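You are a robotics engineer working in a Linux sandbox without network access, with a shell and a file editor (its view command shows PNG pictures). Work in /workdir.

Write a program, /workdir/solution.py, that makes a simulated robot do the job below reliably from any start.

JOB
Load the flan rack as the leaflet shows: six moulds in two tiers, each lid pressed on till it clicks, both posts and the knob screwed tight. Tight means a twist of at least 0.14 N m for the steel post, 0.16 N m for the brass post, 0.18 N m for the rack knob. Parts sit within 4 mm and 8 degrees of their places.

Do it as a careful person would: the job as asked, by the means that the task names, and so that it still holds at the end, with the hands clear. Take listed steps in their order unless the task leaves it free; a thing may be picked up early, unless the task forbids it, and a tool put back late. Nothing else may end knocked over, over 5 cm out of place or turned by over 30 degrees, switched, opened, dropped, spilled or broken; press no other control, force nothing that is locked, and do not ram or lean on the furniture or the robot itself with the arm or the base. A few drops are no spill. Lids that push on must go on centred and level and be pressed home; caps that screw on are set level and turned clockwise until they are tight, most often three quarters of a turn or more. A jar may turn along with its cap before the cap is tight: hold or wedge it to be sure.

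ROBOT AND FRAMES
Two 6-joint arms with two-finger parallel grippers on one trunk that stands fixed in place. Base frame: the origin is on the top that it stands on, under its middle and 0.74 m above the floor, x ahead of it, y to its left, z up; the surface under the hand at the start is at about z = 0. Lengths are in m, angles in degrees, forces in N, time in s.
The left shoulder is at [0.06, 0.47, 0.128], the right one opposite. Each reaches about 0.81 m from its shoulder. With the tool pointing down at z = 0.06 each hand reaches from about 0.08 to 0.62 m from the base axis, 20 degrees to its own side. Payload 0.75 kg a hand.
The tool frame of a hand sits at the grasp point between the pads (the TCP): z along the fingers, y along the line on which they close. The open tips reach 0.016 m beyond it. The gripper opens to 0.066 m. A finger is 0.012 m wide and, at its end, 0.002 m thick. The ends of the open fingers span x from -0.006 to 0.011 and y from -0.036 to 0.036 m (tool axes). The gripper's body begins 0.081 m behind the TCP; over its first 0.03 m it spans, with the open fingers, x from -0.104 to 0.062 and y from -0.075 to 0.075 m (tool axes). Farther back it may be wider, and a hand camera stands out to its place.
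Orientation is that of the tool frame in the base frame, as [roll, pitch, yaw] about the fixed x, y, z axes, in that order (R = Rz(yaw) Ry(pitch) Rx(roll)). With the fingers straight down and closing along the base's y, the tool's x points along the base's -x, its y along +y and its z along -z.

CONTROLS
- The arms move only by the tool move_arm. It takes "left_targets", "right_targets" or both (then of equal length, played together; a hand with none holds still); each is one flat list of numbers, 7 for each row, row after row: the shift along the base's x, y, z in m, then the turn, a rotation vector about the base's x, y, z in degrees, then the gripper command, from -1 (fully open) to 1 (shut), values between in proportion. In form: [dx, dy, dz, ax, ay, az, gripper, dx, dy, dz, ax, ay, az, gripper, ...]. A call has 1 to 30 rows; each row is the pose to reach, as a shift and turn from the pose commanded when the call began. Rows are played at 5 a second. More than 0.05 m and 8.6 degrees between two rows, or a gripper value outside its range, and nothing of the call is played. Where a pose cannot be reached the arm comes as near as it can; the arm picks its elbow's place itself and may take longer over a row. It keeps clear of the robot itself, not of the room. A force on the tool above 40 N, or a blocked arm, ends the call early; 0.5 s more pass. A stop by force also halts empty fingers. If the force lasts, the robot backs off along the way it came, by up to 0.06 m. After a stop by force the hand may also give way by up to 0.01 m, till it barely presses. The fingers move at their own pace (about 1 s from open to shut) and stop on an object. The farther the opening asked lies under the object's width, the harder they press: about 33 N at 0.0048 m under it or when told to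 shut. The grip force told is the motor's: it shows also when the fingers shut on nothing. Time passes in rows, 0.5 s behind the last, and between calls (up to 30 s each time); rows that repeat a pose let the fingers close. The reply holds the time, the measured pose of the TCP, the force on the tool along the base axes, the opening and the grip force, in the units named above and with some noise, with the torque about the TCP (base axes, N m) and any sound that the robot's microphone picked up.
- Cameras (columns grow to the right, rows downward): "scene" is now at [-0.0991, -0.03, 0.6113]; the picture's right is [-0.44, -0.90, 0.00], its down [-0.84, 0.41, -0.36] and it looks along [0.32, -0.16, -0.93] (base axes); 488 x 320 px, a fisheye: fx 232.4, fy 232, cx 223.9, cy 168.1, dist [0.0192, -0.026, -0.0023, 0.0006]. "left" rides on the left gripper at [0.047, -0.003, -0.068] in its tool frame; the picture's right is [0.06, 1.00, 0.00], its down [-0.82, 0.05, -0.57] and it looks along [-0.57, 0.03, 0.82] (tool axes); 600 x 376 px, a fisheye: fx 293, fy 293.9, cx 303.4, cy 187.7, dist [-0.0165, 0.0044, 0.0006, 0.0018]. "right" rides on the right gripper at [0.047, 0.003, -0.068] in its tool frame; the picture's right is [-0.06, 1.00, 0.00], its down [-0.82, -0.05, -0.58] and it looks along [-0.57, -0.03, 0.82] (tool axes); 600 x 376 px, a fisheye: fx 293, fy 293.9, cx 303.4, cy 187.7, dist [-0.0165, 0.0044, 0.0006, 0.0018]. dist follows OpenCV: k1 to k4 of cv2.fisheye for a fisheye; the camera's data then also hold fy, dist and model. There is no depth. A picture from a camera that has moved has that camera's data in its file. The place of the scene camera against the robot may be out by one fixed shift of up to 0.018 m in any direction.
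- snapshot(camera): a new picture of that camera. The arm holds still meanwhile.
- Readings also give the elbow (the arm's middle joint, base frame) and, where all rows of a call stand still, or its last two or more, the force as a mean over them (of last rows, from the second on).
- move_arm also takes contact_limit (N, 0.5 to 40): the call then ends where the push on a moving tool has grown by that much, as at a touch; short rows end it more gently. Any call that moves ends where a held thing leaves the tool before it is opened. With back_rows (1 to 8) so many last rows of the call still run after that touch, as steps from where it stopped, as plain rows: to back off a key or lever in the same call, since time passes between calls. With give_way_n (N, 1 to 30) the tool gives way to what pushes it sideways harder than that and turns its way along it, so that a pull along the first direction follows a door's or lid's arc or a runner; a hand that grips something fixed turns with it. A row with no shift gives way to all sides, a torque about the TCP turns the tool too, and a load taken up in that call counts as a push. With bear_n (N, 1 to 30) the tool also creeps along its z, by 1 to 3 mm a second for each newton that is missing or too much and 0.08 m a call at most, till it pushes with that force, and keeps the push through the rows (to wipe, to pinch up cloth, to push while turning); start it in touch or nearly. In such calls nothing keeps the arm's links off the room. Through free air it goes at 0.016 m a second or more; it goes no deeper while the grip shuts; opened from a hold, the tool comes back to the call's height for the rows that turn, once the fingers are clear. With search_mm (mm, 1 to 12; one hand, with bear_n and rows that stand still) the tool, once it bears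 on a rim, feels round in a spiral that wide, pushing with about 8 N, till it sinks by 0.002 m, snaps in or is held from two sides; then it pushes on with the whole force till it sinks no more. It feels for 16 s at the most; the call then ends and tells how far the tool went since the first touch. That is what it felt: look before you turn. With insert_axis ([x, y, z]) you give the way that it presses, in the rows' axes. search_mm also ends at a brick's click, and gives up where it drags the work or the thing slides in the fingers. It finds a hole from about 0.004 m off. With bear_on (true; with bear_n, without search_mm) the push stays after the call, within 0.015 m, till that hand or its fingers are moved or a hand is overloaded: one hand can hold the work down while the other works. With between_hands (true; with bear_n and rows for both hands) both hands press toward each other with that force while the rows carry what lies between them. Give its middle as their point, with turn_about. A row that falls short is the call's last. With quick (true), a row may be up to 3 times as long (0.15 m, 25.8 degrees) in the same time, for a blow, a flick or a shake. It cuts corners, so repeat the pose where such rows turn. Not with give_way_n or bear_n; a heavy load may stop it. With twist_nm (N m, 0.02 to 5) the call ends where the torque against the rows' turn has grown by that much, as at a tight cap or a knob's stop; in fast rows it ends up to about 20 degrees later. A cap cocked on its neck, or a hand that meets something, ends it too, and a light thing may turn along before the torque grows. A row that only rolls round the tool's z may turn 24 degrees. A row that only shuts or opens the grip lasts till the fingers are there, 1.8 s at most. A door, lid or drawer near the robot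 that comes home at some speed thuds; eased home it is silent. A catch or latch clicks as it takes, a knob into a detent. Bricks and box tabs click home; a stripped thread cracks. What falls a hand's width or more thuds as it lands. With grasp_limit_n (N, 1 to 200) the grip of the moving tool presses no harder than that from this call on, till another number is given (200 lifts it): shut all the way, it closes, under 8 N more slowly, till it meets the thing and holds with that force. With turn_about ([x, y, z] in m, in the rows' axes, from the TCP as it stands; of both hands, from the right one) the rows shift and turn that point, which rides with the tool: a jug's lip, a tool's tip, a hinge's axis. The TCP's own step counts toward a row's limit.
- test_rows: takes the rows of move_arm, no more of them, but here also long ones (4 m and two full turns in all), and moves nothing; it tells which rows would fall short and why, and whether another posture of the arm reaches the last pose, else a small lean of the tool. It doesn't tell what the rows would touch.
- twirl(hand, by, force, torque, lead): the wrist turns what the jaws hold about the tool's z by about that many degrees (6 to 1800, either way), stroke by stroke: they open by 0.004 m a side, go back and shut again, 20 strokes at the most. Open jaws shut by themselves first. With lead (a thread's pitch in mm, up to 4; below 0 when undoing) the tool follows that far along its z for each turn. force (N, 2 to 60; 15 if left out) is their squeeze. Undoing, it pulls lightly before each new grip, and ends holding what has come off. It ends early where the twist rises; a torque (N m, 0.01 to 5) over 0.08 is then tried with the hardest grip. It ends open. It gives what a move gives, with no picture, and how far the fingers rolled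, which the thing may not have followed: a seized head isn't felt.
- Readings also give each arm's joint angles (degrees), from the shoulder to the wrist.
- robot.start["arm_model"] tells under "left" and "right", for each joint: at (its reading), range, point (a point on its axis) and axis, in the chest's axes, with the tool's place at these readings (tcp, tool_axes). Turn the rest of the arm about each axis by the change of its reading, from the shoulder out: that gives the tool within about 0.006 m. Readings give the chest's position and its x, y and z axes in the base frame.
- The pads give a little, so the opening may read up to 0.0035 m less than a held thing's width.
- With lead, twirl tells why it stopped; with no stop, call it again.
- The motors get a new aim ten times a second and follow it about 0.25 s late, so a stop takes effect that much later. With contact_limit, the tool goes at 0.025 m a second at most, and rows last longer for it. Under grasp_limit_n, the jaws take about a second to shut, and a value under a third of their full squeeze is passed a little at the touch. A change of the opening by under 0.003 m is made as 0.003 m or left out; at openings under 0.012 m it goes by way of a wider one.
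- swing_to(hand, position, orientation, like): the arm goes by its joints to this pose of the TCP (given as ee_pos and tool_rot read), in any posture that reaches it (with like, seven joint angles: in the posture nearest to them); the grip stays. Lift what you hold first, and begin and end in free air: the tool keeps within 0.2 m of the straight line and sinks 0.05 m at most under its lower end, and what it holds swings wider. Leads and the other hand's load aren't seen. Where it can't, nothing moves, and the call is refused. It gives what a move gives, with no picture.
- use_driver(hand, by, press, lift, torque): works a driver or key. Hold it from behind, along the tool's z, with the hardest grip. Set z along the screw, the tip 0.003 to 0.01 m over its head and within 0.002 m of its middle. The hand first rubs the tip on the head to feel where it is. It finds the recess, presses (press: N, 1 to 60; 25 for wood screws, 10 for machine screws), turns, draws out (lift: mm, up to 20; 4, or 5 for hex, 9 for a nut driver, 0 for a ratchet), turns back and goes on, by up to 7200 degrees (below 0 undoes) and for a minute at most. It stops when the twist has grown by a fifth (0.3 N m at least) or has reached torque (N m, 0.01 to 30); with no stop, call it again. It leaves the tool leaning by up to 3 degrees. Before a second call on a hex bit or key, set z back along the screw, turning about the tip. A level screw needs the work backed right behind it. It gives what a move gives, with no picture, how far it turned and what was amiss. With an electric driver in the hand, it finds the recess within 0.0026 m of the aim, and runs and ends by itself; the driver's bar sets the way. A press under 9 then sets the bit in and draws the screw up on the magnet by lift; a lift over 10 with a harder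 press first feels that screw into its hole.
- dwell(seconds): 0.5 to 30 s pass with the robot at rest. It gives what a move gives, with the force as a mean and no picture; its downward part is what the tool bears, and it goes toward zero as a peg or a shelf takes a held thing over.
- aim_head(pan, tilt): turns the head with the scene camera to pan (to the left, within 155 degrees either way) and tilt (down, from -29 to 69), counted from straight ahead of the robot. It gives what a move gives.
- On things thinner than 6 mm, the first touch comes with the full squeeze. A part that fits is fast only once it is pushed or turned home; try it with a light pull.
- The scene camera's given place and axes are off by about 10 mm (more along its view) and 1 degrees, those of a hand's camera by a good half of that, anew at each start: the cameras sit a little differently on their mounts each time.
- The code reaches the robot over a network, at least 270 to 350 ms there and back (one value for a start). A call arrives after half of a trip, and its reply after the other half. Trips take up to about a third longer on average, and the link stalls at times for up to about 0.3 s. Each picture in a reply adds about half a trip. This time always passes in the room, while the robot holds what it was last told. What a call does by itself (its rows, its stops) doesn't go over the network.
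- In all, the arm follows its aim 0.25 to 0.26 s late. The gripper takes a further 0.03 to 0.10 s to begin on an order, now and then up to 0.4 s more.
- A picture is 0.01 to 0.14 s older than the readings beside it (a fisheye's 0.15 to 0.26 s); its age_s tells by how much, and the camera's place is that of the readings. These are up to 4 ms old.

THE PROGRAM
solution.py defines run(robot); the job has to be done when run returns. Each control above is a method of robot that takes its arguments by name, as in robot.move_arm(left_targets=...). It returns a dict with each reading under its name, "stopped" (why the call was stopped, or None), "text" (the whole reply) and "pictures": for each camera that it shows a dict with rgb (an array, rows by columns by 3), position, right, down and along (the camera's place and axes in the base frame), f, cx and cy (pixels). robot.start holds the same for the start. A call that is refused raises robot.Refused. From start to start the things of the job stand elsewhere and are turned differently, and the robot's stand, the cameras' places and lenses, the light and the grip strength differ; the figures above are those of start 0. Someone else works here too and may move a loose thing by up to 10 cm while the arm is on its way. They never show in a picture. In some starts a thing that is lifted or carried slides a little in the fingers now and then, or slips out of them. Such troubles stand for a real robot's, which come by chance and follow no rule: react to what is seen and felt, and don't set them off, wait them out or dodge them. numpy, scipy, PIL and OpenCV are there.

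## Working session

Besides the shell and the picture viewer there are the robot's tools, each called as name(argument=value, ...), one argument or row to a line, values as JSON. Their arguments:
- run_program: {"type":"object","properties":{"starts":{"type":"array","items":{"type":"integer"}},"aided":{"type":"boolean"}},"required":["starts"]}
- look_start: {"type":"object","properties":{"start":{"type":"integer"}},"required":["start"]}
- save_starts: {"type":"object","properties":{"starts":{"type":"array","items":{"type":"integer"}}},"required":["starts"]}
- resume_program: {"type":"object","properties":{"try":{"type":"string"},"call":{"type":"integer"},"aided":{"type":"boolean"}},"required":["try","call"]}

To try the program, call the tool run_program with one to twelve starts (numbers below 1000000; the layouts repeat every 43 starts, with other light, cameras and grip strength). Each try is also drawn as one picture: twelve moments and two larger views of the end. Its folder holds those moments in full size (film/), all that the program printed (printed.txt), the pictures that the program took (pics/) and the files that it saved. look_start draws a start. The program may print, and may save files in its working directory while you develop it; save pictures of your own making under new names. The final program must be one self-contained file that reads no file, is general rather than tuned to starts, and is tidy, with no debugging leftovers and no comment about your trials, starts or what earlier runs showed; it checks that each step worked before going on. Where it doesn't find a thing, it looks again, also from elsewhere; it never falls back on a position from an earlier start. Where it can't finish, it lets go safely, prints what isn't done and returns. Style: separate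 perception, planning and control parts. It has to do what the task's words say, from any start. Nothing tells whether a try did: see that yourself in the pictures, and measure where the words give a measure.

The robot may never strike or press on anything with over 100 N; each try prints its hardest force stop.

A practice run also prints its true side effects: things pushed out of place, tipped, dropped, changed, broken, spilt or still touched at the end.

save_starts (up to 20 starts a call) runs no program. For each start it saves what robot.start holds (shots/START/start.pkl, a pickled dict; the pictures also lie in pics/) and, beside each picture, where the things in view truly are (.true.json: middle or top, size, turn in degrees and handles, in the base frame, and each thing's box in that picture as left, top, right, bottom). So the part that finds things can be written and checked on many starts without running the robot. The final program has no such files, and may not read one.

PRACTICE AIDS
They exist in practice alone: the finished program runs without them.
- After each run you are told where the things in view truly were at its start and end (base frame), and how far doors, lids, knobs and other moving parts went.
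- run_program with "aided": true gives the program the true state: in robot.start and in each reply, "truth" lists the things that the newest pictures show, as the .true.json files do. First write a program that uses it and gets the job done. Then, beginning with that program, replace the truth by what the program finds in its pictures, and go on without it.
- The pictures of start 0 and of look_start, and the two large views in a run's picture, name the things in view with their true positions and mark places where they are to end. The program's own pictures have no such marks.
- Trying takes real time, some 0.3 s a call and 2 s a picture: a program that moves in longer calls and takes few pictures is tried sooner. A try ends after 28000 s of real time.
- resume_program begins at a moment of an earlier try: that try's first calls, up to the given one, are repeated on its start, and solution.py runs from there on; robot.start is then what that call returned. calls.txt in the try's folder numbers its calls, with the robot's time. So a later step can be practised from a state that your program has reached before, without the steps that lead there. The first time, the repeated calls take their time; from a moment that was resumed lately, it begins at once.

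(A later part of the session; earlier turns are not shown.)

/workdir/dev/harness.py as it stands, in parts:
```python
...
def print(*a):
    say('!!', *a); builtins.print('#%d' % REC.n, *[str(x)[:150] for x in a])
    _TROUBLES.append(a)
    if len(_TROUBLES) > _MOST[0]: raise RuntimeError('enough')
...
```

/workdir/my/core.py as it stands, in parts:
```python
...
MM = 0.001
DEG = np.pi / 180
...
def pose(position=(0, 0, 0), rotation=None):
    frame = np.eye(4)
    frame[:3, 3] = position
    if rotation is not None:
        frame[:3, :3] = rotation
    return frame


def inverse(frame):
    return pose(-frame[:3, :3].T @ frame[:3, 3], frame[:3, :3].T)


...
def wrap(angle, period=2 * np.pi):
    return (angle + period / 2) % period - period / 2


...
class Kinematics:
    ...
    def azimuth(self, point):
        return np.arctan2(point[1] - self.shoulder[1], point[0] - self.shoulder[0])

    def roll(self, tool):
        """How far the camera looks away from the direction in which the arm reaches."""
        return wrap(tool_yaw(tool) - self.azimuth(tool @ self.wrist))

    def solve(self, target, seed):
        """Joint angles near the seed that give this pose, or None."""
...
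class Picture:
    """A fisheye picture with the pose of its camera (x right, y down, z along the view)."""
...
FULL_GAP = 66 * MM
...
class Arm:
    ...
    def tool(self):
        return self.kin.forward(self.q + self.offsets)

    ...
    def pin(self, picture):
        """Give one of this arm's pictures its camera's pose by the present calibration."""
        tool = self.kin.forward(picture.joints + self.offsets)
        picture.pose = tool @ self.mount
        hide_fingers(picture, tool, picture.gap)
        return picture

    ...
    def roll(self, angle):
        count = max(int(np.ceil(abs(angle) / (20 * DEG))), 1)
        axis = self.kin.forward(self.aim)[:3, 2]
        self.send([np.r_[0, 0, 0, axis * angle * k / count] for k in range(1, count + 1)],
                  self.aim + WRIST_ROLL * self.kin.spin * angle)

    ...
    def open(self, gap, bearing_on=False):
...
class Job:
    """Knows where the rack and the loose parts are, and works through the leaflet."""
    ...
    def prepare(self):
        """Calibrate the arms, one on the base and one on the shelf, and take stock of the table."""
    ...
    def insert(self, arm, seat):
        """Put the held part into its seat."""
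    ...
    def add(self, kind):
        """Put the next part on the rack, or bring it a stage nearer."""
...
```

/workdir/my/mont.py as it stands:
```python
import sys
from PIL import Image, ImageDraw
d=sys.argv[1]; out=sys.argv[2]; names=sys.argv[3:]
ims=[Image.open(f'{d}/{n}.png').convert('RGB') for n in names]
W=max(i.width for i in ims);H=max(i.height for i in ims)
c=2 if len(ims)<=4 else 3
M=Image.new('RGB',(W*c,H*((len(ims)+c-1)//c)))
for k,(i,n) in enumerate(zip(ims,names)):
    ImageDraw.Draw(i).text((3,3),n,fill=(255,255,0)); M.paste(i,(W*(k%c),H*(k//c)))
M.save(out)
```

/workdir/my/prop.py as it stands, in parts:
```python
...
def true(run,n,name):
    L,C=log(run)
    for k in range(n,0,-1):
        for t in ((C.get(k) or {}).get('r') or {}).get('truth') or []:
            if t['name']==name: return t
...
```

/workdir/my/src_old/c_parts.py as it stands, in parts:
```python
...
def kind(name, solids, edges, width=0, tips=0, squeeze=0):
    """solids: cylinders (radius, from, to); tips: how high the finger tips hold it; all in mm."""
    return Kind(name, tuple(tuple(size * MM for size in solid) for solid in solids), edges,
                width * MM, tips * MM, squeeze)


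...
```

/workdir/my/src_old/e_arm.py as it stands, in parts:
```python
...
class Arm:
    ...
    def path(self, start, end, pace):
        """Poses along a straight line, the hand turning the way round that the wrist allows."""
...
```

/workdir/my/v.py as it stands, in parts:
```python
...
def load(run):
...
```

```bash
cd /workdir; python - <<'E'
import json,glob
names=set()
for s in sorted(glob.glob('shots/*'),key=lambda s:int(s.split('/')[1])):
    T={}
    for f in glob.glob(s+'/pics/*.true.json'):
        j=json.load(open(f))
        for t in (j if isinstance(j,list) else j.get('things',j)):
            names.add(t['name'])
            if 'leaf' in t['name'] or 'knob' in t['name'] or 'stand' in t['name'] or 'base' in t['name']: T[t['name']]=t
    print(s,[(k,v['centre'],v.get('size'),v.get('yaw')) for k,v in T.items()])
print(names)
E
cat my/st.py; cat my/replay.py | head -40; cat dev/harness.py
```

```text
shots/0 [('flan rack base', [0.331, -0.063, 0.013], [0.18, 0.18, 0.026], -170.0)]
shots/1 [('flan rack base', [0.325, -0.072, 0.013], [0.18, 0.18, 0.026], -98.0)]
shots/2 [('flan rack base', [0.293, -0.055, 0.013], [0.18, 0.18, 0.026], 89.0)]
shots/3 [('flan rack base', [0.379, -0.065, 0.013], [0.18, 0.18, 0.026], 3.0)]
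shots/4 [('flan rack base', [0.322, -0.122, 0.013], [0.18, 0.18, 0.026], -99.0)]
shots/5 [('flan rack base', [0.273, -0.067, 0.013], [0.18, 0.18, 0.026], -92.0)]
shots/6 [('flan rack base', [0.351, -0.064, 0.013], [0.18, 0.18, 0.026], -172.0)]
shots/7 [('flan rack base', [0.248, -0.065, 0.013], [0.18, 0.18, 0.026], -178.0)]
shots/8 [('flan rack base', [0.287, -0.082, 0.013], [0.18, 0.18, 0.026], -180.0)]
shots/9 [('flan rack base', [0.227, -0.129, 0.013], [0.18, 0.18, 0.026], -97.0)]
shots/10 [('flan rack base', [0.291, -0.072, 0.013], [0.18, 0.18, 0.026], 104.0)]
shots/11 [('flan rack base', [0.295, -0.072, 0.013], [0.18, 0.18, 0.026], 179.0)]
shots/12 [('flan rack base', [0.257, -0.118, 0.013], [0.18, 0.18, 0.026], 82.0)]
shots/13 [('flan rack base', [0.303, -0.081, 0.013], [0.18, 0.18, 0.026], -90.0)]
shots/14 [('flan rack base', [0.374, -0.065, 0.013], [0.18, 0.18, 0.026], 90.0)]
shots/15 [('flan rack base', [0.296, -0.062, 0.013], [0.18, 0.18, 0.026], -94.0)]
shots/16 [('flan rack base', [0.324, -0.065, 0.013], [0.18, 0.18, 0.026], -87.0)]
shots/17 [('flan rack base', [0.315, -0.076, 0.013], [0.18, 0.18, 0.026], -98.0)]
shots/18 [('flan rack base', [0.269, -0.071, 0.013], [0.18, 0.18, 0.026], -88.0)]
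shots/19 [('flan rack base', [0.287, -0.087, 0.013], [0.18, 0.18, 0.026], -89.0)]
shots/39 [('flan rack base', [0.338, -0.075, 0.013], [0.18, 0.18, 0.026], -79.0)]
{'rack shelf', 'rack cover', 'flan mould', 'steel post', 'flan rack base', 'mould lid'}
"""Load a saved state of a run into a Job (no robot)."""
import sys,gzip,pickle; sys.path.insert(0,'/workdir/my')
import core
from core import *
np.set_printoptions(precision=1,suppress=True,linewidth=200,sign=' ')
class R:
    class Refused(Exception): pass
class U(pickle.Unpickler):
    def persistent_load(s,i): return R if i[0]=='robot' else next(k for k in list(STOCK)+[BASE] if k.name==i[1])
def state(run,n):
    import cv2
    r=pickle.load(open('/workdir/runs/%s/log.pkl'%run,'rb'))['r']; R.start=r
    job=Job(R); d=U(gzip.open('/workdir/runs/%s/state_%d.pkl'%(run,n))).load()
    things=[Thing(t['kind'],t['pose']) for t in d['things']]
    for t,x in zip(things,d['things']): t.__dict__.update(x)
    job.loose,parts=things[:d['nloose']],things[d['nloose']:]
    job.rack=Rack(parts[0]); job.rack.parts,job.rack.level=parts,d['level']
    job.ground=Ground.__new__(Ground); job.ground.__dict__.update(d['ground']); job.__dict__.update(d['rest'])
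    for a,x in zip(job.arms,d['arms']): a.__dict__.update(x)
    return job
def text(m): return '%s lean %.0f yaw %.0f cost %.0f'%(m.arm.side[0],tilt_of(-m.grasp)/DEG,tool_yaw(m.thing.pose@m.grasp)/DEG,m.cost) if m else '-'
import sys; sys.path.insert(0,'/workdir/my')
from v import *
import core
from core import *
np.set_printoptions(precision=1,suppress=True,linewidth=200,sign=' ')
class Replay:
    Refused=type('Refused',(Exception,),{})
    def __init__(s,run):
        s.L,s.C=load(run); s.start=s.L[0]['r']; s.n=0
    def __getattr__(s,name):
        def call(**kw):
            s.n+=1; c=s.C[s.n]; assert c['name']==name,(s.n,name)
            r=c['r']
            return dict(r,pictures={kw['camera']:data_of(s.C,s.n)}) if name=='snapshot' else r
        return call
if __name__=='__main__':
    R=Replay(sys.argv[1]); job=Job(R); ims=[]
    for a in job.arms: a.relax()
    inner=core.sight_plate
    def sp(p,kind,near):
        f=inner(p,kind,near); pl=likeliest_place(p,kind,near,.07); print(R.n,kind.name,'near',near/MM,'likeliest',None if pl is None else pl/MM,'fit',f.pose[:3,3]/MM,'tilt %.1f sup %.2f'%(tilt_of(f.pose)/DEG,f.support))
        if kind is SHELF:
            P=np.vstack([apply(f.pose,e.points) for e in SHELF.edges(apply(inverse(f.pose),p.pose[:3,3]))]); ims.append(draw(p.rgb,[p.project(P)],'%d %.2f'%(R.n,f.support),.7))
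        return f
    core.sight_plate=sp
    try: job.prepare()
    except Trouble as t: print(t)
    sheet(ims[:6],3)


# ---- dev harness ----
import pickle, traceback, os, time, re, builtins
LOGF = TRACE = None
def _load(run):
    out = []
    with open('/workdir/runs/%s/log.pkl' % run, 'rb') as f:
        while True:
            try: x = pickle.load(f)
            except Exception: break
            out.append(x)
    files = sorted((f for f in os.listdir('/workdir/runs/%s/pics' % run) if f.endswith('.png') and not f.startswith('000')), key=lambda f: int(f.split('_')[0]))
    shots = [p for x in out if x['kind'] == 'call' for p in ((x.get('r') or {}).get('pictures') or {}).values() if 'path' not in p]
    for p, f in zip(shots[::-1], files[::-1]): p['path'] = '/workdir/runs/%s/pics/%s' % (run, f)
    return out
def _unpack(r):
    if not r.get('pictures'): return r
    return dict(r, pictures={k: p if 'rgb' in p else dict(p, rgb=cv2.imread(p['path'])[..., ::-1]) for k, p in r['pictures'].items()})
def note(kind, **kw):
    if kind == 'call' and kw.get('r') and kw['r'].get('pictures'):
        kw['r'] = dict(kw['r'], pictures={k: {a: b for a, b in p.items() if a != 'rgb'} for k, p in kw['r']['pictures'].items()})
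    if LOGF: pickle.dump(dict(kind=kind, **kw), LOGF); LOGF.flush()
def say(*a):
    if TRACE:
        builtins.print('#%d' % REC.n, *['%.2f' % x if isinstance(x, (float, np.floating)) else x for x in a], file=TRACE, flush=True)
def print(*a):
    say('!!', *a); builtins.print('#%d' % REC.n, *[str(x)[:150] for x in a])
    _TROUBLES.append(a)
    if len(_TROUBLES) > _MOST[0]: raise RuntimeError('enough')
_TROUBLES, _MOST = [], [9]
_PLAIN = re.compile(r"^(t|(left|right)_[a-z_ ]+|chest \w+|head pan, tilt|(left|right) joints allow.*?):")
class Recorder:
    def __init__(s, robot, past=(), start=None):
        s.robot, s.past, s.n, s.truth, s.t = robot, list(past), 0, [], 0
        s.start = start or robot.start
        s.Refused = getattr(robot, 'Refused', Exception)
        note('start', r=s.start, n=0)
    def __getattr__(s, name):
        def call(**kw):
            s.n += 1
            if s.past:
                l = s.past.pop(0)
                assert l['name'] == name, ('replay differs', s.n, l['name'], name)
                if l.get('refused'):
                    note('call', name=name, kw=kw, refused=l['refused'], n=s.n); raise s.Refused(l['refused'])
                r = _unpack(l['r'])
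            else:
                try: r = getattr(s.robot, name)(**kw)
                except s.Refused as e:
                    note('call', name=name, kw=kw, refused=str(e), n=s.n); say('   REFUSED', name, str(e)[:300]); raise
            ex = [l for l in r['text'].split('\n') if l.strip() and not _PLAIN.match(l) and 'stops so far' not in l] if name != 'snapshot' else []
            if ex: say('     >', name, ' | '.join(ex)[:400])
            note('call', name=name, kw=kw, r=r, n=s.n); s.last = r; s.t = r.get('t', s.t)
            if r.get('truth'): s.truth = r['truth']
            return r
        return call
_fit_edges, _LASTFIT = fit_edges, [None]
def fit_edges(picture, model, guess, sigma, reaches, covered=None):
    f = _fit_edges(picture, model, guess, sigma, reaches, covered); _LASTFIT[0] = (model, covered, f); return f
def _traced(name, guess_of):
    inner = globals()[name]
    def outer(picture, *a, **kw):
        f = inner(picture, *a, **kw); model, covered, _ = _LASTFIT[0]
        P = np.vstack([apply(f.pose, e.points) for e in model(apply(inverse(f.pose), picture.pose[:3, 3]))])
        if covered: P = P[~covered(P)]
        label, guess = guess_of(*a, **kw); d = step_between(guess, f.pose)
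        note('fit', n=REC.n, name=name + ' ' + label, fit=tuple(f), guess=guess, cam=picture.pose.copy(), shot=getattr(picture, 'shot', None), pixels=picture.project(P).astype(np.float32), hand=(picture.camera, picture.joints, picture.gap), tool=getattr(picture, 'tool', None), blockers=[x for x in list(a) + list(kw.values()) if isinstance(x, list)], parts=[(t.kind.name, t.pose.copy()) for t in JOB[0].rack.parts])
        say('    ', name, label, 'shot', getattr(picture, 'shot', None), 'sup', f.support, f.matches, 'd', d[:3] / MM, d[3:] / DEG)
        return f
    globals()[name] = outer
_traced('sight', lambda kind, guess, *a, **k: (kind.name, guess))
_traced('sight_seated_mould', lambda guess, *a: ('seated', guess))
_traced('search_fallen', lambda kind, place, *a: (kind.name, upright(place)))
_traced('sight_held', lambda kind, tool, hold: (kind.name, tool @ hold))
_traced('sight_rack', lambda rack, *a, **k: ('rack', rack.base.pose))
def _after(cls, name, fn, before=None):
    inner = getattr(cls, name)
    def outer(self, *a, **kw):
        if before: before(self, *a, **kw)
        r = inner(self, *a, **kw)
        if fn: fn(self, r, *a, **kw)
        return r
    setattr(cls, name, outer)
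_TRUE = {'mould': 'flan mould', 'lid': 'mould lid', 'shelf': 'rack shelf', 'cover': 'rack cover', 'steel post': 'steel post', 'base': 'flan rack base'}
def _true(thing):
    T = [t for t in REC.truth if t['name'] == _TRUE.get(thing.kind.name)]
    return min(T, key=lambda t: np.linalg.norm(np.r_[t['centre'][:2], t['foot_top_z'][0]] - thing.position), default=None)
def _true_text(job, thing):
    t, b = _true(thing), _true(job.rack.base)
    if not t: return ''
    s = 'true %s z %.1f tilt %s yaw %s' % (np.array(t['centre'][:2]) / MM, t['foot_top_z'][0] / MM, t['tilt'], t['yaw'])
    if b and job.rack.bears(thing):
        d = np.array(t['centre'][:2]) - b['centre'][:2]
        s += ' r %.1f ang %.1f dyaw %.1f base %s %s' % (np.hypot(*d) / MM, wrap(np.arctan2(d[1], d[0]) - (b['yaw'] + 30) * DEG, 120 * DEG) / DEG, wrap((t['yaw'] - b['yaw']) * DEG, thing.kind.period or 7) / DEG, np.array(b['centre'][:2]) / MM, b['yaw'])
    return s
def _move_text(m): return '%s %s at %s lean %.0f yaw %.0f cost %.0f' % (m.arm.side, m.thing.kind.name, m.thing.position / MM, tilt_of(-m.grasp) / DEG, tool_yaw(m.thing.pose @ m.grasp) / DEG, m.cost)
JOB = []
_after(Job, 'work', None, JOB.append)
_after(Arm, 'look', lambda s, p: (setattr(p, 'shot', REC.n), setattr(p, 'tool', s.tool)))
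def _settled(s, r, target, point=TIP, way=UP, **k):
    d = apply(s.tool, point) - apply(target, point)
    say('     settle n', REC.n - s.__dict__.pop('_n0'), (d - way * d[2])[:2] / MM, 'z', d[2] / MM, 'tilt', step_between(target, s.tool)[3:5] / DEG, 'elbow %.0f' % (s.q[2] / DEG))
    s._dip = (target, way)
def _dipped(s, r, point, rise, short):
    target, way = s._dip; d = apply(s.tool, point) - apply(target, point)
    say('     dip', rise / MM, (d - way * d[2])[:2] / MM, 'z', d[2] / MM, 'n', REC.n - s.__dict__.pop('_n1'), 'bias', s.bias[1] / DEG)
_after(Arm, 'settle', _settled, lambda s, *a, **k: setattr(s, '_n0', REC.n))
_after(Arm, 'dip', _dipped, lambda s, *a, **k: setattr(s, '_n1', REC.n))
_after(Arm, 'shut', lambda s, r, *a: say('     shut gap', s.gap / MM, 'N', s.squeeze))
_after(Arm, 'roll', lambda s, r, angle: say('       roll %.0f twist' % (angle / DEG), s.twist, 'F', np.array(REC.last[s.side + '_contact_force'])))
_after(Arm, 'press', lambda s, r, force: say('     press', force, 'moved', rot(-s.kin.azimuth(s.tool[:3, 3]) * UP) @ (apply(s.tool, TIP) - s.__dict__.pop('_p0')) / MM, 'lean %.0f' % (tilt_of(-s.tool) / DEG), _rel(s, LID)), lambda s, force: setattr(s, '_p0', apply(s.tool, TIP)))
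class _P(pickle.Pickler):
    def persistent_id(s, o): return ('kind', o.name) if isinstance(o, Kind) else ('robot', 0) if isinstance(o, Recorder) else None
class _U(pickle.Unpickler):
    def persistent_load(s, i): return REC if i[0] == 'robot' else next(k for k in list(STOCK) + [BASE] if k.name == i[1])
def _plain(job):
    things = job.loose + (job.rack.parts if job.rack else [])
    return dict(things=[t.__dict__ for t in things], nloose=len(job.loose), level=job.rack.level, ground=job.ground.__dict__, slack=job.slack and job.slack.side,
                rest={k: v for k, v in job.__dict__.items() if k not in ('arms', 'rack', 'ground', 'slack', 'loose', 'missed')},
                arms=[{k: v for k, v in a.__dict__.items() if k not in ('kin', 'held', 'robot')} for a in job.arms])
def _restore(job, d):
    things = [Thing(t['kind'], t['pose']) for t in d['things']]
    for t, x in zip(things, d['things']): t.__dict__.update(x)
    job.loose, parts = things[:d['nloose']], things[d['nloose']:]
    job.rack = Rack(parts[0]); job.rack.parts, job.rack.level = parts, d['level']
    job.ground = Ground.__new__(Ground); job.ground.__dict__.update(d['ground']); job.__dict__.update(d['rest'])
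    for a, x in zip(job.arms, d['arms']): a.__dict__.update(x)
    job.slack = next((a for a in job.arms if a.side == d['slack']), None)
def _step(s):
    say('=== t %.0f cpu %.0f' % (REC.t, time.process_time()), s.undone()[0], len(s.undone()))
    if s.rack:
        import gzip
        with gzip.open('state_%d.pkl' % REC.n, 'wb') as f: _P(f).dump(_plain(s))
_after(Job, 'step', None, _step)
_after(Job, 'preview', lambda s, r, move, seat: say('  preview seat shift', step_between(seat, s.rack.seat(move.thing.kind))[:3] / MM))
_after(Job, 'sink', lambda s, r, arm, kind, tool: say('  lowered', step_between(tool, arm.tool)[:3] / MM, arm.sounds, _rel(arm, kind)))
_after(Job, 'on_stud', lambda s, r, arm, seat: say('  on stud', r, (inverse(s.rack.base.pose @ seat) @ arm.tool @ arm.hold)[:3, 3] / MM, _true_text(s, Thing(arm.held.kind, arm.tool @ arm.hold))))
_after(Arm, 'swivel', lambda s, r, p, a: say('  swivel', a / DEG, 'foot moved', (apply(s.tool, p) - s.__dict__.pop('_f0')) / MM), lambda s, p, a: setattr(s, '_f0', apply(s.tool, p)))
_after(Job, 'press_home', lambda s, r, arm: say('  pressed', _rel(arm, LID)))
_after(Arm, 'wind', lambda s, r, *a, **k: say('   wound', np.array(r) * 100, 'idle', np.mean(s.idle_twists)))
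def _rel(arm, kind):
    if kind is not LID: return str()
    p = apply(arm.tool, TIP); near = lambda name: min([t for t in REC.truth if t['name'] == name], key=lambda t: np.hypot(*(np.array(t['centre']) - p)[:2]) + abs(t['foot_top_z'][1] - p[2]), default=None)
    a, b = near('mould lid'), near('flan mould')
    return 'lid-mould %s z %.0f tilt %s/%s' % ((np.array(a['centre']) - b['centre'])[:2] / MM, (a['foot_top_z'][0] - b['foot_top_z'][0]) / MM, a['tilt'], b['tilt']) if a and b else str()
_after(Job, 'choose', lambda s, r, kind, target: say('  choose', _move_text(r[0]), 'spot', None if r[1] is None else r[1][:2, 3] / MM, 'seat', target[:3, 3] / MM))
_after(Job, 'take', lambda s, r, m: say('  took', _move_text(m), _true_text(s, m.thing)))
_after(Job, 'release', None, lambda s, arm, thing: say('  release: foot', (arm.tool @ arm.hold)[:3, 3] / MM, 'tilt %.1f' % (tilt_of(arm.tool @ arm.hold) / DEG), 'q', arm.q / DEG, _true_text(s, thing)))
_after(Job, 'lay_down', lambda s, r, arm: say('  laid down', [(t['name'], t['tilt']) for t in REC.truth if t['tilt'] > 5]))
_plan_laying = plan_laying
def plan_laying(arm, *a):
    r = _plan_laying(arm, *a); say('  laying', 'home' if r is arm.held.home else 'ELSEWHERE', r[:3, 3] / MM, 'tilt %.0f' % (tilt_of(r) / DEG)); return r
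_after(Job, 'refind', lambda s, r, arm, thing, w: tilt_of(thing.pose) > DEG and say('  refound', thing.extent[0] / MM, 'axis', thing.pose[:3, 2] * 100, 'q', arm.q / DEG, _true_text(s, thing)))
_search_lying_post = search_lying_post
def search_lying_post(pictures, kind, grid, *a):
    f = _search_lying_post(pictures, kind, grid, *a); t = _true(Thing(kind, f.pose))
    say('     lying', kind.name, 'pics', len(pictures), 'sup', f.support, 'mid', apply(f.pose, kind.height / 2 * UP) / MM, 'axis', f.pose[:3, 2] * 100, t and (np.array(t['centre']) / MM, t['tilt'], t['yaw']))
    return f
_after(Job, 'inspect', lambda s, r, move, seat: say('  placed', _true_text(s, move.thing)))
_after(Job, 'regrip', lambda s, r, arm, thing, h, sq: say('   regrip h', r / MM, 'N', sq, _true_text(s, thing), '| plate', _true_text(s, [p for p in s.rack.parts if p.kind.period][-1])))
_after(Job, 'note_stock', lambda s, r, p: (say('  stock', '; '.join('%s %s' % (t.kind.name, (t.position / MM).round()) for t in s.loose), 'base', s.rack.base.position / MM, yaw_of(s.rack.base.pose) / DEG, 'offsets', *[a.offsets / DEG for a in s.arms]), note('stock', n=REC.n, ground=s.ground.__dict__, loose=[(t.kind.name, t.pose) for t in s.loose])))
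np.set_printoptions(precision=1, suppress=True, linewidth=200, sign=' ')
_job = run
def run(robot):
    global REC, LOGF, TRACE
    cv2.setNumThreads(1)
    LOGF, TRACE = open('log.pkl', 'wb'), open('trace.txt', 'w')
    start = None
    if RESUME:
        start = pickle.load(open('/workdir/runs/%s/log.pkl' % RESUME[0], 'rb'))['r']
    REC = Recorder(robot, (), start)
    if RESUME:
        import gzip
        REC.n = RESUME[1]; init = Job.__init__
        def resumed(job, robot):
            init(job, robot); _restore(job, _U(gzip.open('/workdir/runs/%s/state_%d.pkl' % RESUME)).load())
        Job.__init__ = resumed
    try: _job(REC)
    except Exception: say(traceback.format_exc()); builtins.print(traceback.format_exc()[-600:])
    finally:
        say('end t %.0f cpu %.0f' % (REC.t, time.process_time())); LOGF.close(); TRACE.close()
```

```bash
cd /workdir; cat src/a_geometry.py; sed -n 1,170p src/b_picture.py
```

```text
"""Load the flan rack: two tiers of three lidded moulds, two posts, shelf, cover and knob.

The file has five parts: geometry, perception, planning, control and the job itself.
Poses are 4 x 4 matrices in the robot's base frame; lengths are in m, angles in rad.
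"""
from collections import namedtuple
from functools import partial
from itertools import product

import cv2
import numpy as np
from scipy.ndimage import gaussian_filter1d, maximum_filter1d
from scipy.optimize import least_squares
from scipy.spatial.transform import Rotation

# ======================================================================================
# Geometry
# ======================================================================================
MM = 0.001
DEG = np.pi / 180
UP = np.array([0.0, 0.0, 1.0])


class Trouble(Exception):
    """A step did not work."""


def rot(vector):
    return cv2.Rodrigues(np.array(vector, float))[0]


def rotvec(matrix):
    return Rotation.from_matrix(matrix).as_rotvec()


def pose(position=(0, 0, 0), rotation=None):
    frame = np.eye(4)
    frame[:3, 3] = position
    if rotation is not None:
        frame[:3, :3] = rotation
    return frame


def inverse(frame):
    return pose(-frame[:3, :3].T @ frame[:3, 3], frame[:3, :3].T)


def apply(frame, points):
    return np.asarray(points) @ frame[:3, :3].T + frame[:3, 3]


def nudged(frame, step):
    """The frame shifted by step[:3] and turned about its own origin by step[3:]."""
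    return pose(frame[:3, 3] + step[:3], rot(step[3:]) @ frame[:3, :3])


def step_between(start, end):
    return np.r_[end[:3, 3] - start[:3, 3], rotvec(end[:3, :3] @ start[:3, :3].T)]


def raised(frame, height):
    return pose(frame[:3, 3] + height * UP, frame[:3, :3])


def upright(position, yaw=0.0):
    return pose(position, rot(yaw * UP))


def yaw_of(frame):
    return np.arctan2(frame[1, 0] - frame[0, 1], frame[0, 0] + frame[1, 1])


def tilt_of(frame):
    return np.arccos(np.clip(frame[2, 2], -1, 1))


def wrap(angle, period=2 * np.pi):
    return (angle + period / 2) % period - period / 2


def heading(angle):
    return np.stack([np.cos(angle), np.sin(angle), 0 * angle], -1)


def flat_distance(a, b):
    return np.hypot(a[0] - b[0], a[1] - b[1])


def span(half, step):
    count = int(round(half / step))
    return np.arange(-count, count + 1) * step


def turned(frame, yaw):
    """The frame turned about its own z."""
    return frame @ upright((0, 0, 0), yaw)


def tool_rotation(yaw, lean=0.0):
    """Fingers down, the camera looking toward yaw, the tips leaning that way by lean."""
    return rot(yaw * UP) @ rot([0, -lean, 0]) @ np.diag([-1.0, 1.0, -1.0])


def tool_yaw(tool):
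    return yaw_of(tool[:3, :3] @ tool_rotation(0))


class Kinematics:
    """The six moving joints of one arm, from the robot's own arm model.

    swing and spin tell which way the first joint turns about the vertical, and the last about the tool's z.
    """

    JOINTS = [0, 1, 3, 4, 5, 6]
    STRAIGHTEST = 14 * DEG

    def __init__(self, model, chest):
        def pick(key):
            return np.array(model[key], float)[self.JOINTS]
        self.home = pick('at') * DEG
        self.points = pick('point') + chest
        self.axes = pick('axis') / np.linalg.norm(pick('axis'), axis=1)[:, None]
        self.low, self.high = pick('range').T * DEG
        axes = Rotation.from_matrix(np.array(model['tool_axes']).T).as_matrix()
        self.tool = pose(np.array(model['tcp']) + chest, axes)
        self.axes[5] = axes[:, 2] * np.sign(self.axes[5] @ axes[:, 2])
        self.points[5] = self.tool[:3, 3]
        self.shoulder = self.points[1]
        self.swing, self.spin = np.sign(self.axes[0, 2]), np.sign(self.axes[5] @ axes[:, 2])
        self.wrist = np.r_[apply(inverse(self.tool), self.points[4]), 1]
        self.longest = self.stretch(self.forward(np.r_[self.home[:2], self.STRAIGHTEST, self.home[3:]]))

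    def chain(self, q):
        """The tool's pose and its Jacobian."""
        turn, shift, points, axes = np.eye(3), np.zeros(3), [], []
        for axis, point, angle in zip(self.axes, self.points, q - self.home):
            points.append(turn @ point + shift)
            axes.append(turn @ axis)
            turn = turn @ rot(axis * angle)
            shift = points[-1] - turn @ point
        tool = pose(shift, turn) @ self.tool
        return tool, np.vstack([np.cross(axes, tool[:3, 3] - points).T, np.array(axes).T])

    def forward(self, q):
        return self.chain(q)[0]

    def stretch(self, tools):
        """How far from the shoulder the wrist is at these tool poses."""
        return np.linalg.norm((tools @ self.wrist)[..., :3] - self.shoulder, axis=-1)

    def drawn_in(self, tool, spare=0.0):
        """The pose, shifted level toward the shoulder if need be, so that the arm has this much reach to spare."""
        wrist = (tool @ self.wrist)[:3]
        reach = np.sqrt(max((self.longest - spare) ** 2 - (wrist[2] - self.shoulder[2]) ** 2, 0))
        return pose(min(reach - flat_distance(wrist, self.shoulder), 0) * heading(self.azimuth(wrist))) @ tool

    def bends(self, tools):
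        """By how much the wrist is bent at these poses; negative where the forearm has to roll over for it."""
        upper, fore = (np.linalg.norm(np.cross(self.points[k] - self.points[2], self.axes[2])) for k in (1, 4))
        wrists, length = tools @ self.wrist, self.stretch(tools)
        slope = np.arcsin((wrists[:, 2] - self.shoulder[2]) / length) - np.arccos(
            np.minimum((fore ** 2 + length ** 2 - upper ** 2) / (2 * fore * length), 1))
        ahead, up = (tools[:, :3, 2] * heading(self.azimuth(wrists.T))).sum(1), tools[:, 2, 2]
        along, down = ahead * np.cos(slope) + up * np.sin(slope), ahead * np.sin(slope) - up * np.cos(slope)
        return np.arccos(np.clip(along, -1, 1)) * np.sign(down + 0.1)

    def azimuth(self, point):
        return np.arctan2(point[1] - self.shoulder[1], point[0] - self.shoulder[0])

    def roll(self, tool):
        """How far the camera looks away from the direction in which the arm reaches."""
        return wrap(tool_yaw(tool) - self.azimuth(tool @ self.wrist))

    def solve(self, target, seed):
        """Joint angles near the seed that give this pose, or None."""
        q = np.array(seed, float)
        for _ in range(25):
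            tool, jacobian = self.chain(q)
            error = step_between(tool, target)
            if np.abs(error).max() < 1e-6:
                return q
            change = np.linalg.solve(jacobian.T @ jacobian + 1e-7 * np.eye(6), jacobian.T @ error)
            q += change * min(1.0, 0.5 / np.abs(change).max())
        return None


# ======================================================================================
# Perception: pictures and edge fitting
# ======================================================================================
# Edges are points on a model's outline, with the channel of the picture in which they show.
# A Fit is a pose, the share of the model that bears it out, and the count of matched points.
Edges = namedtuple('Edges', 'points along outward channel sign strength')
Fit = namedtuple('Fit', 'pose support matches', defaults=[0.0, 0])


class Picture:
    """A fisheye picture with the pose of its camera (x right, y down, z along the view)."""

    def __init__(self, data, camera=None, joints=None, gap=None):
        self.camera, self.joints, self.gap = camera, joints, gap
        self.rgb = data['rgb'].astype(np.float32)
        self.focal = np.array([data['f'], data.get('fy', data['f'])])
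        self.centre = np.array([data['cx'], data['cy']])
        self.dist = np.array(data['dist'], float)
        axes = np.array([data['right'], data['down'], data['along']], float).T
        self.pose = pose(data['position'], Rotation.from_matrix(axes).as_matrix())
        self.channels = {}
        self.hidden = np.zeros(self.rgb.shape[:2], np.float32)

    def pixels(self, points):
        """Pixels of points given in the camera's frame."""
        radius = np.maximum(np.hypot(points[..., 0], points[..., 1]), 1e-9)
        angle = np.arctan2(radius, points[..., 2])
        bent = angle * (1 + angle ** 2 * np.polyval(self.dist[::-1], np.minimum(angle, 1.4) ** 2))
        return points[..., :2] * (bent / radius)[..., None] * self.focal + self.centre

    def project(self, points):
        return self.pixels(apply(inverse(self.pose), points))

    def channel(self, name):
        if name not in self.channels:
            red, green, blue = self.rgb.transpose(2, 0, 1)
            total = red + green + blue + 30
            self.channels[name] = {
                'colour': lambda: self.rgb,
                'light': lambda: total / 300,
                'shade': lambda: np.log(total),
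                'red': lambda: 3 * (red - green) / total,
                'yellow': lambda: (6 * green - red - 5 * blue) / total,
                'warm': lambda: 3 * (red - blue) / total,
                'tint': lambda: np.maximum(self.channel('yellow'), self.channel('red')),
                'lively': lambda: self.channel('shade') + self.channel('yellow'),
            }[name]()
        return self.channels[name]

    def softened(self, name):
        if (name, 'soft') not in self.channels:
            self.channels[name, 'soft'] = cv2.GaussianBlur(self.channel(name), (0, 0), 1.1)
        return self.channels[name, 'soft']

    def grain(self, blur):
        """How the edges near each pixel run: cosine and sine of twice their angle, fading where there is none."""
        down, right = np.gradient(np.log(self.softened('colour') + 20), axis=(0, 1))
        doubled = ((down - 1j * right) ** 2).mean(-1)
        doubled *= (1 - self.hidden) / (cv2.dilate(np.abs(doubled), np.ones((5, 5))) + 0.012 ** 2)
        return blur * cv2.GaussianBlur(np.dstack([doubled.real, doubled.imag]), (0, 0), blur)

    def sample(self, image, pixels):
        grid = pixels.reshape(-1, pixels.shape[-2], 2).astype(np.float32)
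        values = cv2.remap(image, grid[..., 0], grid[..., 1], cv2.INTER_LINEAR,
                           borderMode=cv2.BORDER_REPLICATE)
        return values.reshape(pixels.shape[:-1] + image.shape[2:])

    def shows(self, pixels):
        """Which pixels lie inside the lens's image and are not behind the fingers."""
        height, width = self.hidden.shape
        inside = np.all((pixels > 3) & (pixels < [width - 4, height - 4]), axis=-1)
        inside &= np.linalg.norm((pixels - self.centre) / self.focal, axis=-1) < 1.04
        return inside & (self.sample(self.hidden, pixels) < 0.01)

    def find_edges(self, frame, edges, reach):
        """Search across each model edge; gives the pixels found, their normals and masks."""
        local = inverse(self.pose) @ frame
        at = self.pixels(apply(local, edges.points))
        along = self.pixels(apply(local, edges.points + 1e-4 * edges.along)) - at
        along /= np.linalg.norm(along, axis=1)[:, None] + 1e-12
        normal = along[:, ::-1] * [1, -1]
        outward = self.pixels(apply(local, edges.points + 1e-4 * edges.outward)) - at
        normal *= np.where((outward * normal).sum(1) < 0, -1, 1)[:, None]
        offsets = np.arange(-reach - 2, reach + 2.01, 0.5)
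        grid = at[:, None] + offsets[None, :, None] * normal[:, None]
        image = self.channel(edges.channel)
        profile = sum(self.sample(image, grid + side * along[:, None])
                      for side in (-1.5, -0.5, 0.5, 1.5)) / 4
        slope = 2 * gaussian_filter1d(profile, 1.6, axis=1, order=1, mode='nearest')
        if edges.channel == 'colour':
            slope = np.linalg.norm(slope, axis=2) / (profile.mean((1, 2))[:, None] + 10)
        slope = slope * edges.sign if edges.sign else np.abs(slope)
        merit = slope * np.exp(-0.5 * (offsets / (1.2 * reach)) ** 2)
        best = merit[:, 4:-4].argmax(1) + 4
        before, peak, after = (slope[np.arange(len(at)), best + k] for k in (-1, 0, 1))
        fine = np.clip(0.5 * (before - after) / (before - 2 * peak + after - 1e-12), -0.5, 0.5)
        found = at + (offsets[best] + 0.5 * fine)[:, None] * normal
        visible = self.shows(at)
        good = (peak >= np.maximum(before, after)) & (peak > edges.strength)
        return found, normal, visible & good & self.shows(found), visible


def circle_edges(radius, height, channel, sign, strength, count=72, centre=(0, 0)):
    outward = heading(np.arange(count) * 2 * np.pi / count)
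    points = radius * outward + [centre[0], centre[1], height]
    return Edges(points, np.cross(UP, outward), outward, channel, sign, strength)


def line_edges(start, end, outward, channel, sign, strength, count=12, margin=0.1):
    start, end = np.array(start, float), np.array(end, float)
    points = start + np.linspace(margin, 1 - margin, count)[:, None] * (end - start)
    along = np.tile((end - start) / np.linalg.norm(end - start), (count, 1))
    return Edges(points, along, np.tile(outward, (count, 1)), channel, sign, strength)


def only(edges, keep):
    return edges._replace(points=edges.points[keep], along=edges.along[keep],
                          outward=edges.outward[keep])


def thinned(model):
    return lambda eye: [only(edges, slice(None, None, 3)) for edges in model(eye)]


def facing(edges, eye):
    """How squarely each edge's outward side faces the eye, seen from above (tangent of the angle)."""
    sight = eye - edges.points
    return (sight * edges.outward).sum(1) / np.maximum(np.abs(sight[:, 2]), 1e-6)


def fit_edges(picture, model, guess, sigma, reaches, covered=None):
    """Fit a pose so that the model's edges lie on those in the picture.

    model(eye) lists the edges seen from a point in the model's frame; sigma is how far the
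    pose may lie from the guess; covered(points) tells which points other parts hide.
    """
    step, to_camera = np.zeros(6), inverse(picture.pose)
    for reach in reaches:
        frame = nudged(guess, step)
        matches, visible = [], 0
        for edges in model(apply(inverse(frame), picture.pose[:3, 3])):
            if covered is not None and len(edges.points):
                edges = only(edges, ~covered(apply(frame, edges.points)))
            if len(edges.points):
                found, normal, good, shown = picture.find_edges(frame, edges, reach)
                matches.append(np.hstack([edges.points, found, normal])[good])
                visible += shown.sum()
        if sum(map(len, matches)) < 8:
            return Fit(guess)
        points, found, normal = np.split(np.vstack(matches), [3, 5], axis=1)

        def misses(change):
            seen = picture.pixels(apply(to_camera @ nudged(guess, change), points))
            return ((seen - found) * normal).sum(1)

        for scale in np.maximum(reach * np.array([0.6, 0.35, 0.2, 0.12, 0.12]), 0.35):
            miss = misses(step)
            slopes = np.array([misses(step + 1e-6 * unit) - miss for unit in np.eye(6)]).T / 1e-6
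            weight = 1 / (1 + (miss / scale) ** 2) / max(scale, 0.6) ** 2
            information = slopes.T @ (slopes * weight[:, None])
            step = step - np.linalg.solve(information + np.diag(sigma ** -2.0),
                                          slopes.T @ (weight * miss) + step / sigma ** 2)
    close = (np.abs(misses(step)) < 0.9).sum()
    return Fit(nudged(guess, step), close / max(visible, 1), close)


def sigmas(flat, height, tilt, turn=1e-6):
    return np.array([flat, flat, height, tilt, tilt, turn], float)
```

```bash
cd /workdir; cat my/core.py | head -20; cat my/build.sh; cat > my/pics_replay.py <<'E'
"""Rebuild calibration and ground of an unaided run from its pictures alone."""
import sys,glob,os,json,pickle; sys.path.insert(0,'/workdir/my')
import core
from core import *
np.set_printoptions(precision=1,suppress=True,linewidth=200,sign=' ')
class R:
    class Refused(Exception): pass
def files(run): return [p for p in sorted(glob.glob('/workdir/runs/%s/pics/*.png'%run),key=lambda p:int(os.path.basename(p).split('_')[0])) if not os.path.basename(p).startswith('000')]
def data(p):
    d=json.load(open(p[:-4]+'.json')); d['rgb']=cv2.imread(p)[...,::-1]; return d
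def make(run,start):
    R.start=pickle.load(open('/workdir/shots/%d/start.pkl'%start,'rb'))
    job=Job(R); F=files(run); job.F=F; job.at=0
    nominal={a.side:a.mount.copy() for a in job.arms}
    def pic(arm,p):
        d=data(p); tool=Picture(d).pose@inverse(nominal[arm.side])
        for seed in [arm.q]+[np.r_[arm.kin.azimuth(tool@arm.kin.wrist)*arm.kin.swing,0.3,1.3,0,1.3,-arm.kin.roll(tool)*s] for s in (1,-1)]:
            q=arm.kin.solve(tool,seed)
            if q is not None and q[2]>0 and abs(q[3])<1.5 and q[4]>0 and abs(q[0])<3: break
        q[5]=wrap(q[5]); arm.q=q; arm.gap=FULL_GAP
        P=arm.pin(Picture(d,arm.side,q,FULL_GAP)); P.name=os.path.basename(p); return P
    job.pic=lambda n:next(pic(a,p) for p in F if int(os.path.basename(p).split('_')[0])==n for a in job.arms if a.side in os.path.basename(p))
    for a in job.arms:
        def look(a=a):
            p=F[job.at]; job.at+=1; assert a.side in os.path.basename(p),(p,a.side); return pic(a,p)
        a.look=look; a.draw_in=lambda:None
    job.travel=lambda *a,**k:None
    job.seek=lambda n:setattr(job,'at',next(i for i,p in enumerate(F) if int(os.path.basename(p).split('_')[0])>=n))
    return job
if __name__=='__main__':
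    job=make('044_start39',39); job.prepare()
    print([a.offsets/DEG for a in job.arms], job.rack.base.position/MM)
    print([(t.kind.name,t.position/MM) for t in job.loose])
    pickle.dump([(a.offsets,a.mount) for a in job.arms],open('/tmp/cal39.pkl','wb'))
    pickle.dump((job.ground.__dict__,[(t.kind.name,t.pose) for t in job.loose],job.rack.base.pose),open('/tmp/g39a.pkl','wb'))
E
time python my/pics_replay.py; grep -n "class Grid" -A45 src/d_search.py; grep -n "^TABLE\|def depth_in\|def grown" -A4 src/*.py
```

```text
"""Load the flan rack: two tiers of three lidded moulds, two posts, shelf, cover and knob.

The file has five parts: geometry, perception, planning, control and the job itself.
Poses are 4 x 4 matrices in the robot's base frame; lengths are in m, angles in rad.
"""
from collections import namedtuple
from functools import partial
from itertools import product

import cv2
import numpy as np
from scipy.ndimage import gaussian_filter1d, maximum_filter1d
from scipy.optimize import least_squares
from scipy.spatial.transform import Rotation

# ======================================================================================
# Geometry
# ======================================================================================
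MM = 0.001
DEG = np.pi / 180
# usage: build.sh [RUN CALL | final]
cd /workdir; cat src/[a-g]_*.py > my/core.py
if [ "$1" = final ]; then cp my/core.py solution.py
else ( cat my/core.py; if [ -n "$1" ]; then echo "RESUME = ('$1', $2)"; else echo "RESUME = None"; fi; cat dev/harness.py ) > solution.py; fi
python -c "import ast;ast.parse(open('solution.py').read())"
[array([ 1.2,  0.2,  0. , -4.3,  0.3, -1.7]), array([-0.5,  0.3, -0.8,  2.9, -0.1, -1.3])] [339.1 -70.3   0.3]
[('cover', array([ 412., -416.,    6.])), ('shelf', array([ 412.,  290.,    6.])), ('mould', array([ 386.,  106.,    6.])), ('mould', array([ 236.,  244.,    6.])), ('mould', array([ 300.,  106.,    6.])), ('mould', array([ 248.,  358.,    6.])), ('mould', array([ 470.,  108.,    6.])), ('mould', array([ 122.,  264.,    0.])), ('lid', array([ 388., -236.,    6.])), ('lid', array([ 300., -236.,    6.])), ('lid', array([ 472., -234.,    6.])), ('lid', array([ 236., -386.,    6.])), ('lid', array([ 236., -476.,    6.])), ('lid', array([ 120., -304.,    0.])), ('brass post', array([ 312., -302.,    6.])), ('knob', array([ 620., -342.,    0.])), ('steel post', array([ 314.,  174.,    6.]))]
178:class Grid:
179-    """Places on the table, rows along x and columns along y."""
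180-
181-    STEP = 2 * MM
182-
183-    def __init__(self, low, high):
184-        xs, ys = (np.arange(a, b, self.STEP) for a, b in zip(low[:2], high))
185-        self.points = np.stack(np.meshgrid(xs, ys, [0.0], indexing='ij'), -1)[:, :, 0]
186-        self.shape = self.points.shape[:2]
187-
188-    def distances(self, centre):
189-        return np.hypot(self.points[..., 0] - centre[0], self.points[..., 1] - centre[1])
190-
191-    def view(self, picture, channel, height):
192-        """The picture redrawn on the level plane at this height, and where it shows that plane."""
193-        pixels, eye = picture.project(self.points + height * UP), picture.pose[:3, 3]
194-        steep = self.distances(eye) < 1.7 * (eye[2] - height)
195-        return picture.sample(picture.channel(channel), pixels), picture.shows(pixels) & steep
196-
197-    def shifted(self, padded, offset):
198-        """The values of a map that reaches beyond the grid, at this offset from each of the grid's places."""
199-        row, column = (np.subtract(padded.shape, self.shape) // 2 + np.round(offset[:2] / self.STEP)).astype(int)
200-        return padded[row:row + self.shape[0], column:column + self.shape[1]]
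201-
202-
203-TABLE = Grid((-0.1, -0.7), (0.72, 0.7))
204-
205-# From above, each part shows discs (heights, radii in mm) that differ from what lies around them
206-# in one of the ways listed. A flan is yellow, or else bleached by a highlight. A place that has
207-# less of the look than least is not taken for the part.
208-Look = namedtuple('Look', 'contrasts heights inside outside least', defaults=[0.35])
209-LOOKS = {
210-    RINGED: Look({'yellow': -0.15}, [5], 80, 100),
211-    BASE: Look({'yellow': -0.15}, [14], 80, 100),
212-    SHELF: Look({'tint': -0.15}, [2], 80, 100),
213-    COVER: Look({'warm': -0.6}, [2], 80, 100),
214-    MOULD: Look({'yellow': 0.3, 'shade': 0.5}, [41], 20, 32, 0.37),
215-    LID: Look({'red': 0.6}, [5], 24, 36),
216-    KNOB: Look({'lively': -0.8}, [22], 10, 24),
217-    STEEL: Look({'yellow': -0.12}, [69], 4, 16, 0.62),
218-    BRASS: Look({'yellow': 0.25}, [12, 32, 52], 3, 17, 0.62),
219-}
220-# A part that is not clearly seen standing is looked for lying, and then less strictly.
221-LYING_POST = Look({}, [], 0, 0, 0.36)
222-SECOND_LOOKS = [(MOULD, Look({'yellow': -0.12}, [35], 11, 38, 0.5))] + [
223-    (kind, look) for kind in POSTS for look in (LYING_POST, LOOKS[kind]._replace(least=0.35))]
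src/d_search.py:203:TABLE = Grid((-0.1, -0.7), (0.72, 0.7))
src/d_search.py-204-
src/d_search.py-205-# From above, each part shows discs (heights, radii in mm) that differ from what lies around them
src/d_search.py-206-# in one of the ways listed. A flan is yellow, or else bleached by a highlight. A place that has
src/d_search.py-207-# less of the look than least is not taken for the part.
--
src/d_search.py:508:def depth_in(mask):
src/d_search.py-509-    return cv2.distanceTransform(mask.astype(np.uint8), cv2.DIST_L2, 5) * Grid.STEP
src/d_search.py-510-
src/d_search.py-511-
src/d_search.py:512:def grown(mask, distance):
src/d_search.py-513-    """The mask widened by this distance; narrowed if it is negative."""
src/d_search.py-514-    return depth_in(~mask) <= distance if distance > 0 else depth_in(mask) > -distance
src/d_search.py-515-
src/d_search.py-516-
real	0m28.250s
user	0m28.290s
sys	0m0.918s
```

```bash
cd /workdir; ls runs/044_start39/pics | grep png | head -40 | tr '\n' ' '; python my/mont.py runs/044_start39/pics /tmp/m1.png 810_right 812_right 814_right 816_right 818_right 791_left 793_left 795_left 997_right
```

```text
000_left.png 000_right.png 000_scene.png 006_left.png 008_left.png 011_left.png 013_left.png 016_left.png 018_left.png 022_left.png 026_left.png 028_left.png 033_right.png 035_right.png 038_right.png 040_right.png 043_right.png 045_right.png 049_right.png 053_right.png 055_right.png 059_right.png 061_right.png 064_right.png 066_right.png 069_right.png 073_left.png 075_left.png 078_left.png 080_left.png 083_left.png 086_left.png 088_left.png 096_left.png 1006_right.png 1016_right.png 1018_right.png 1020_right.png 1022_right.png 1031_right.png 
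```

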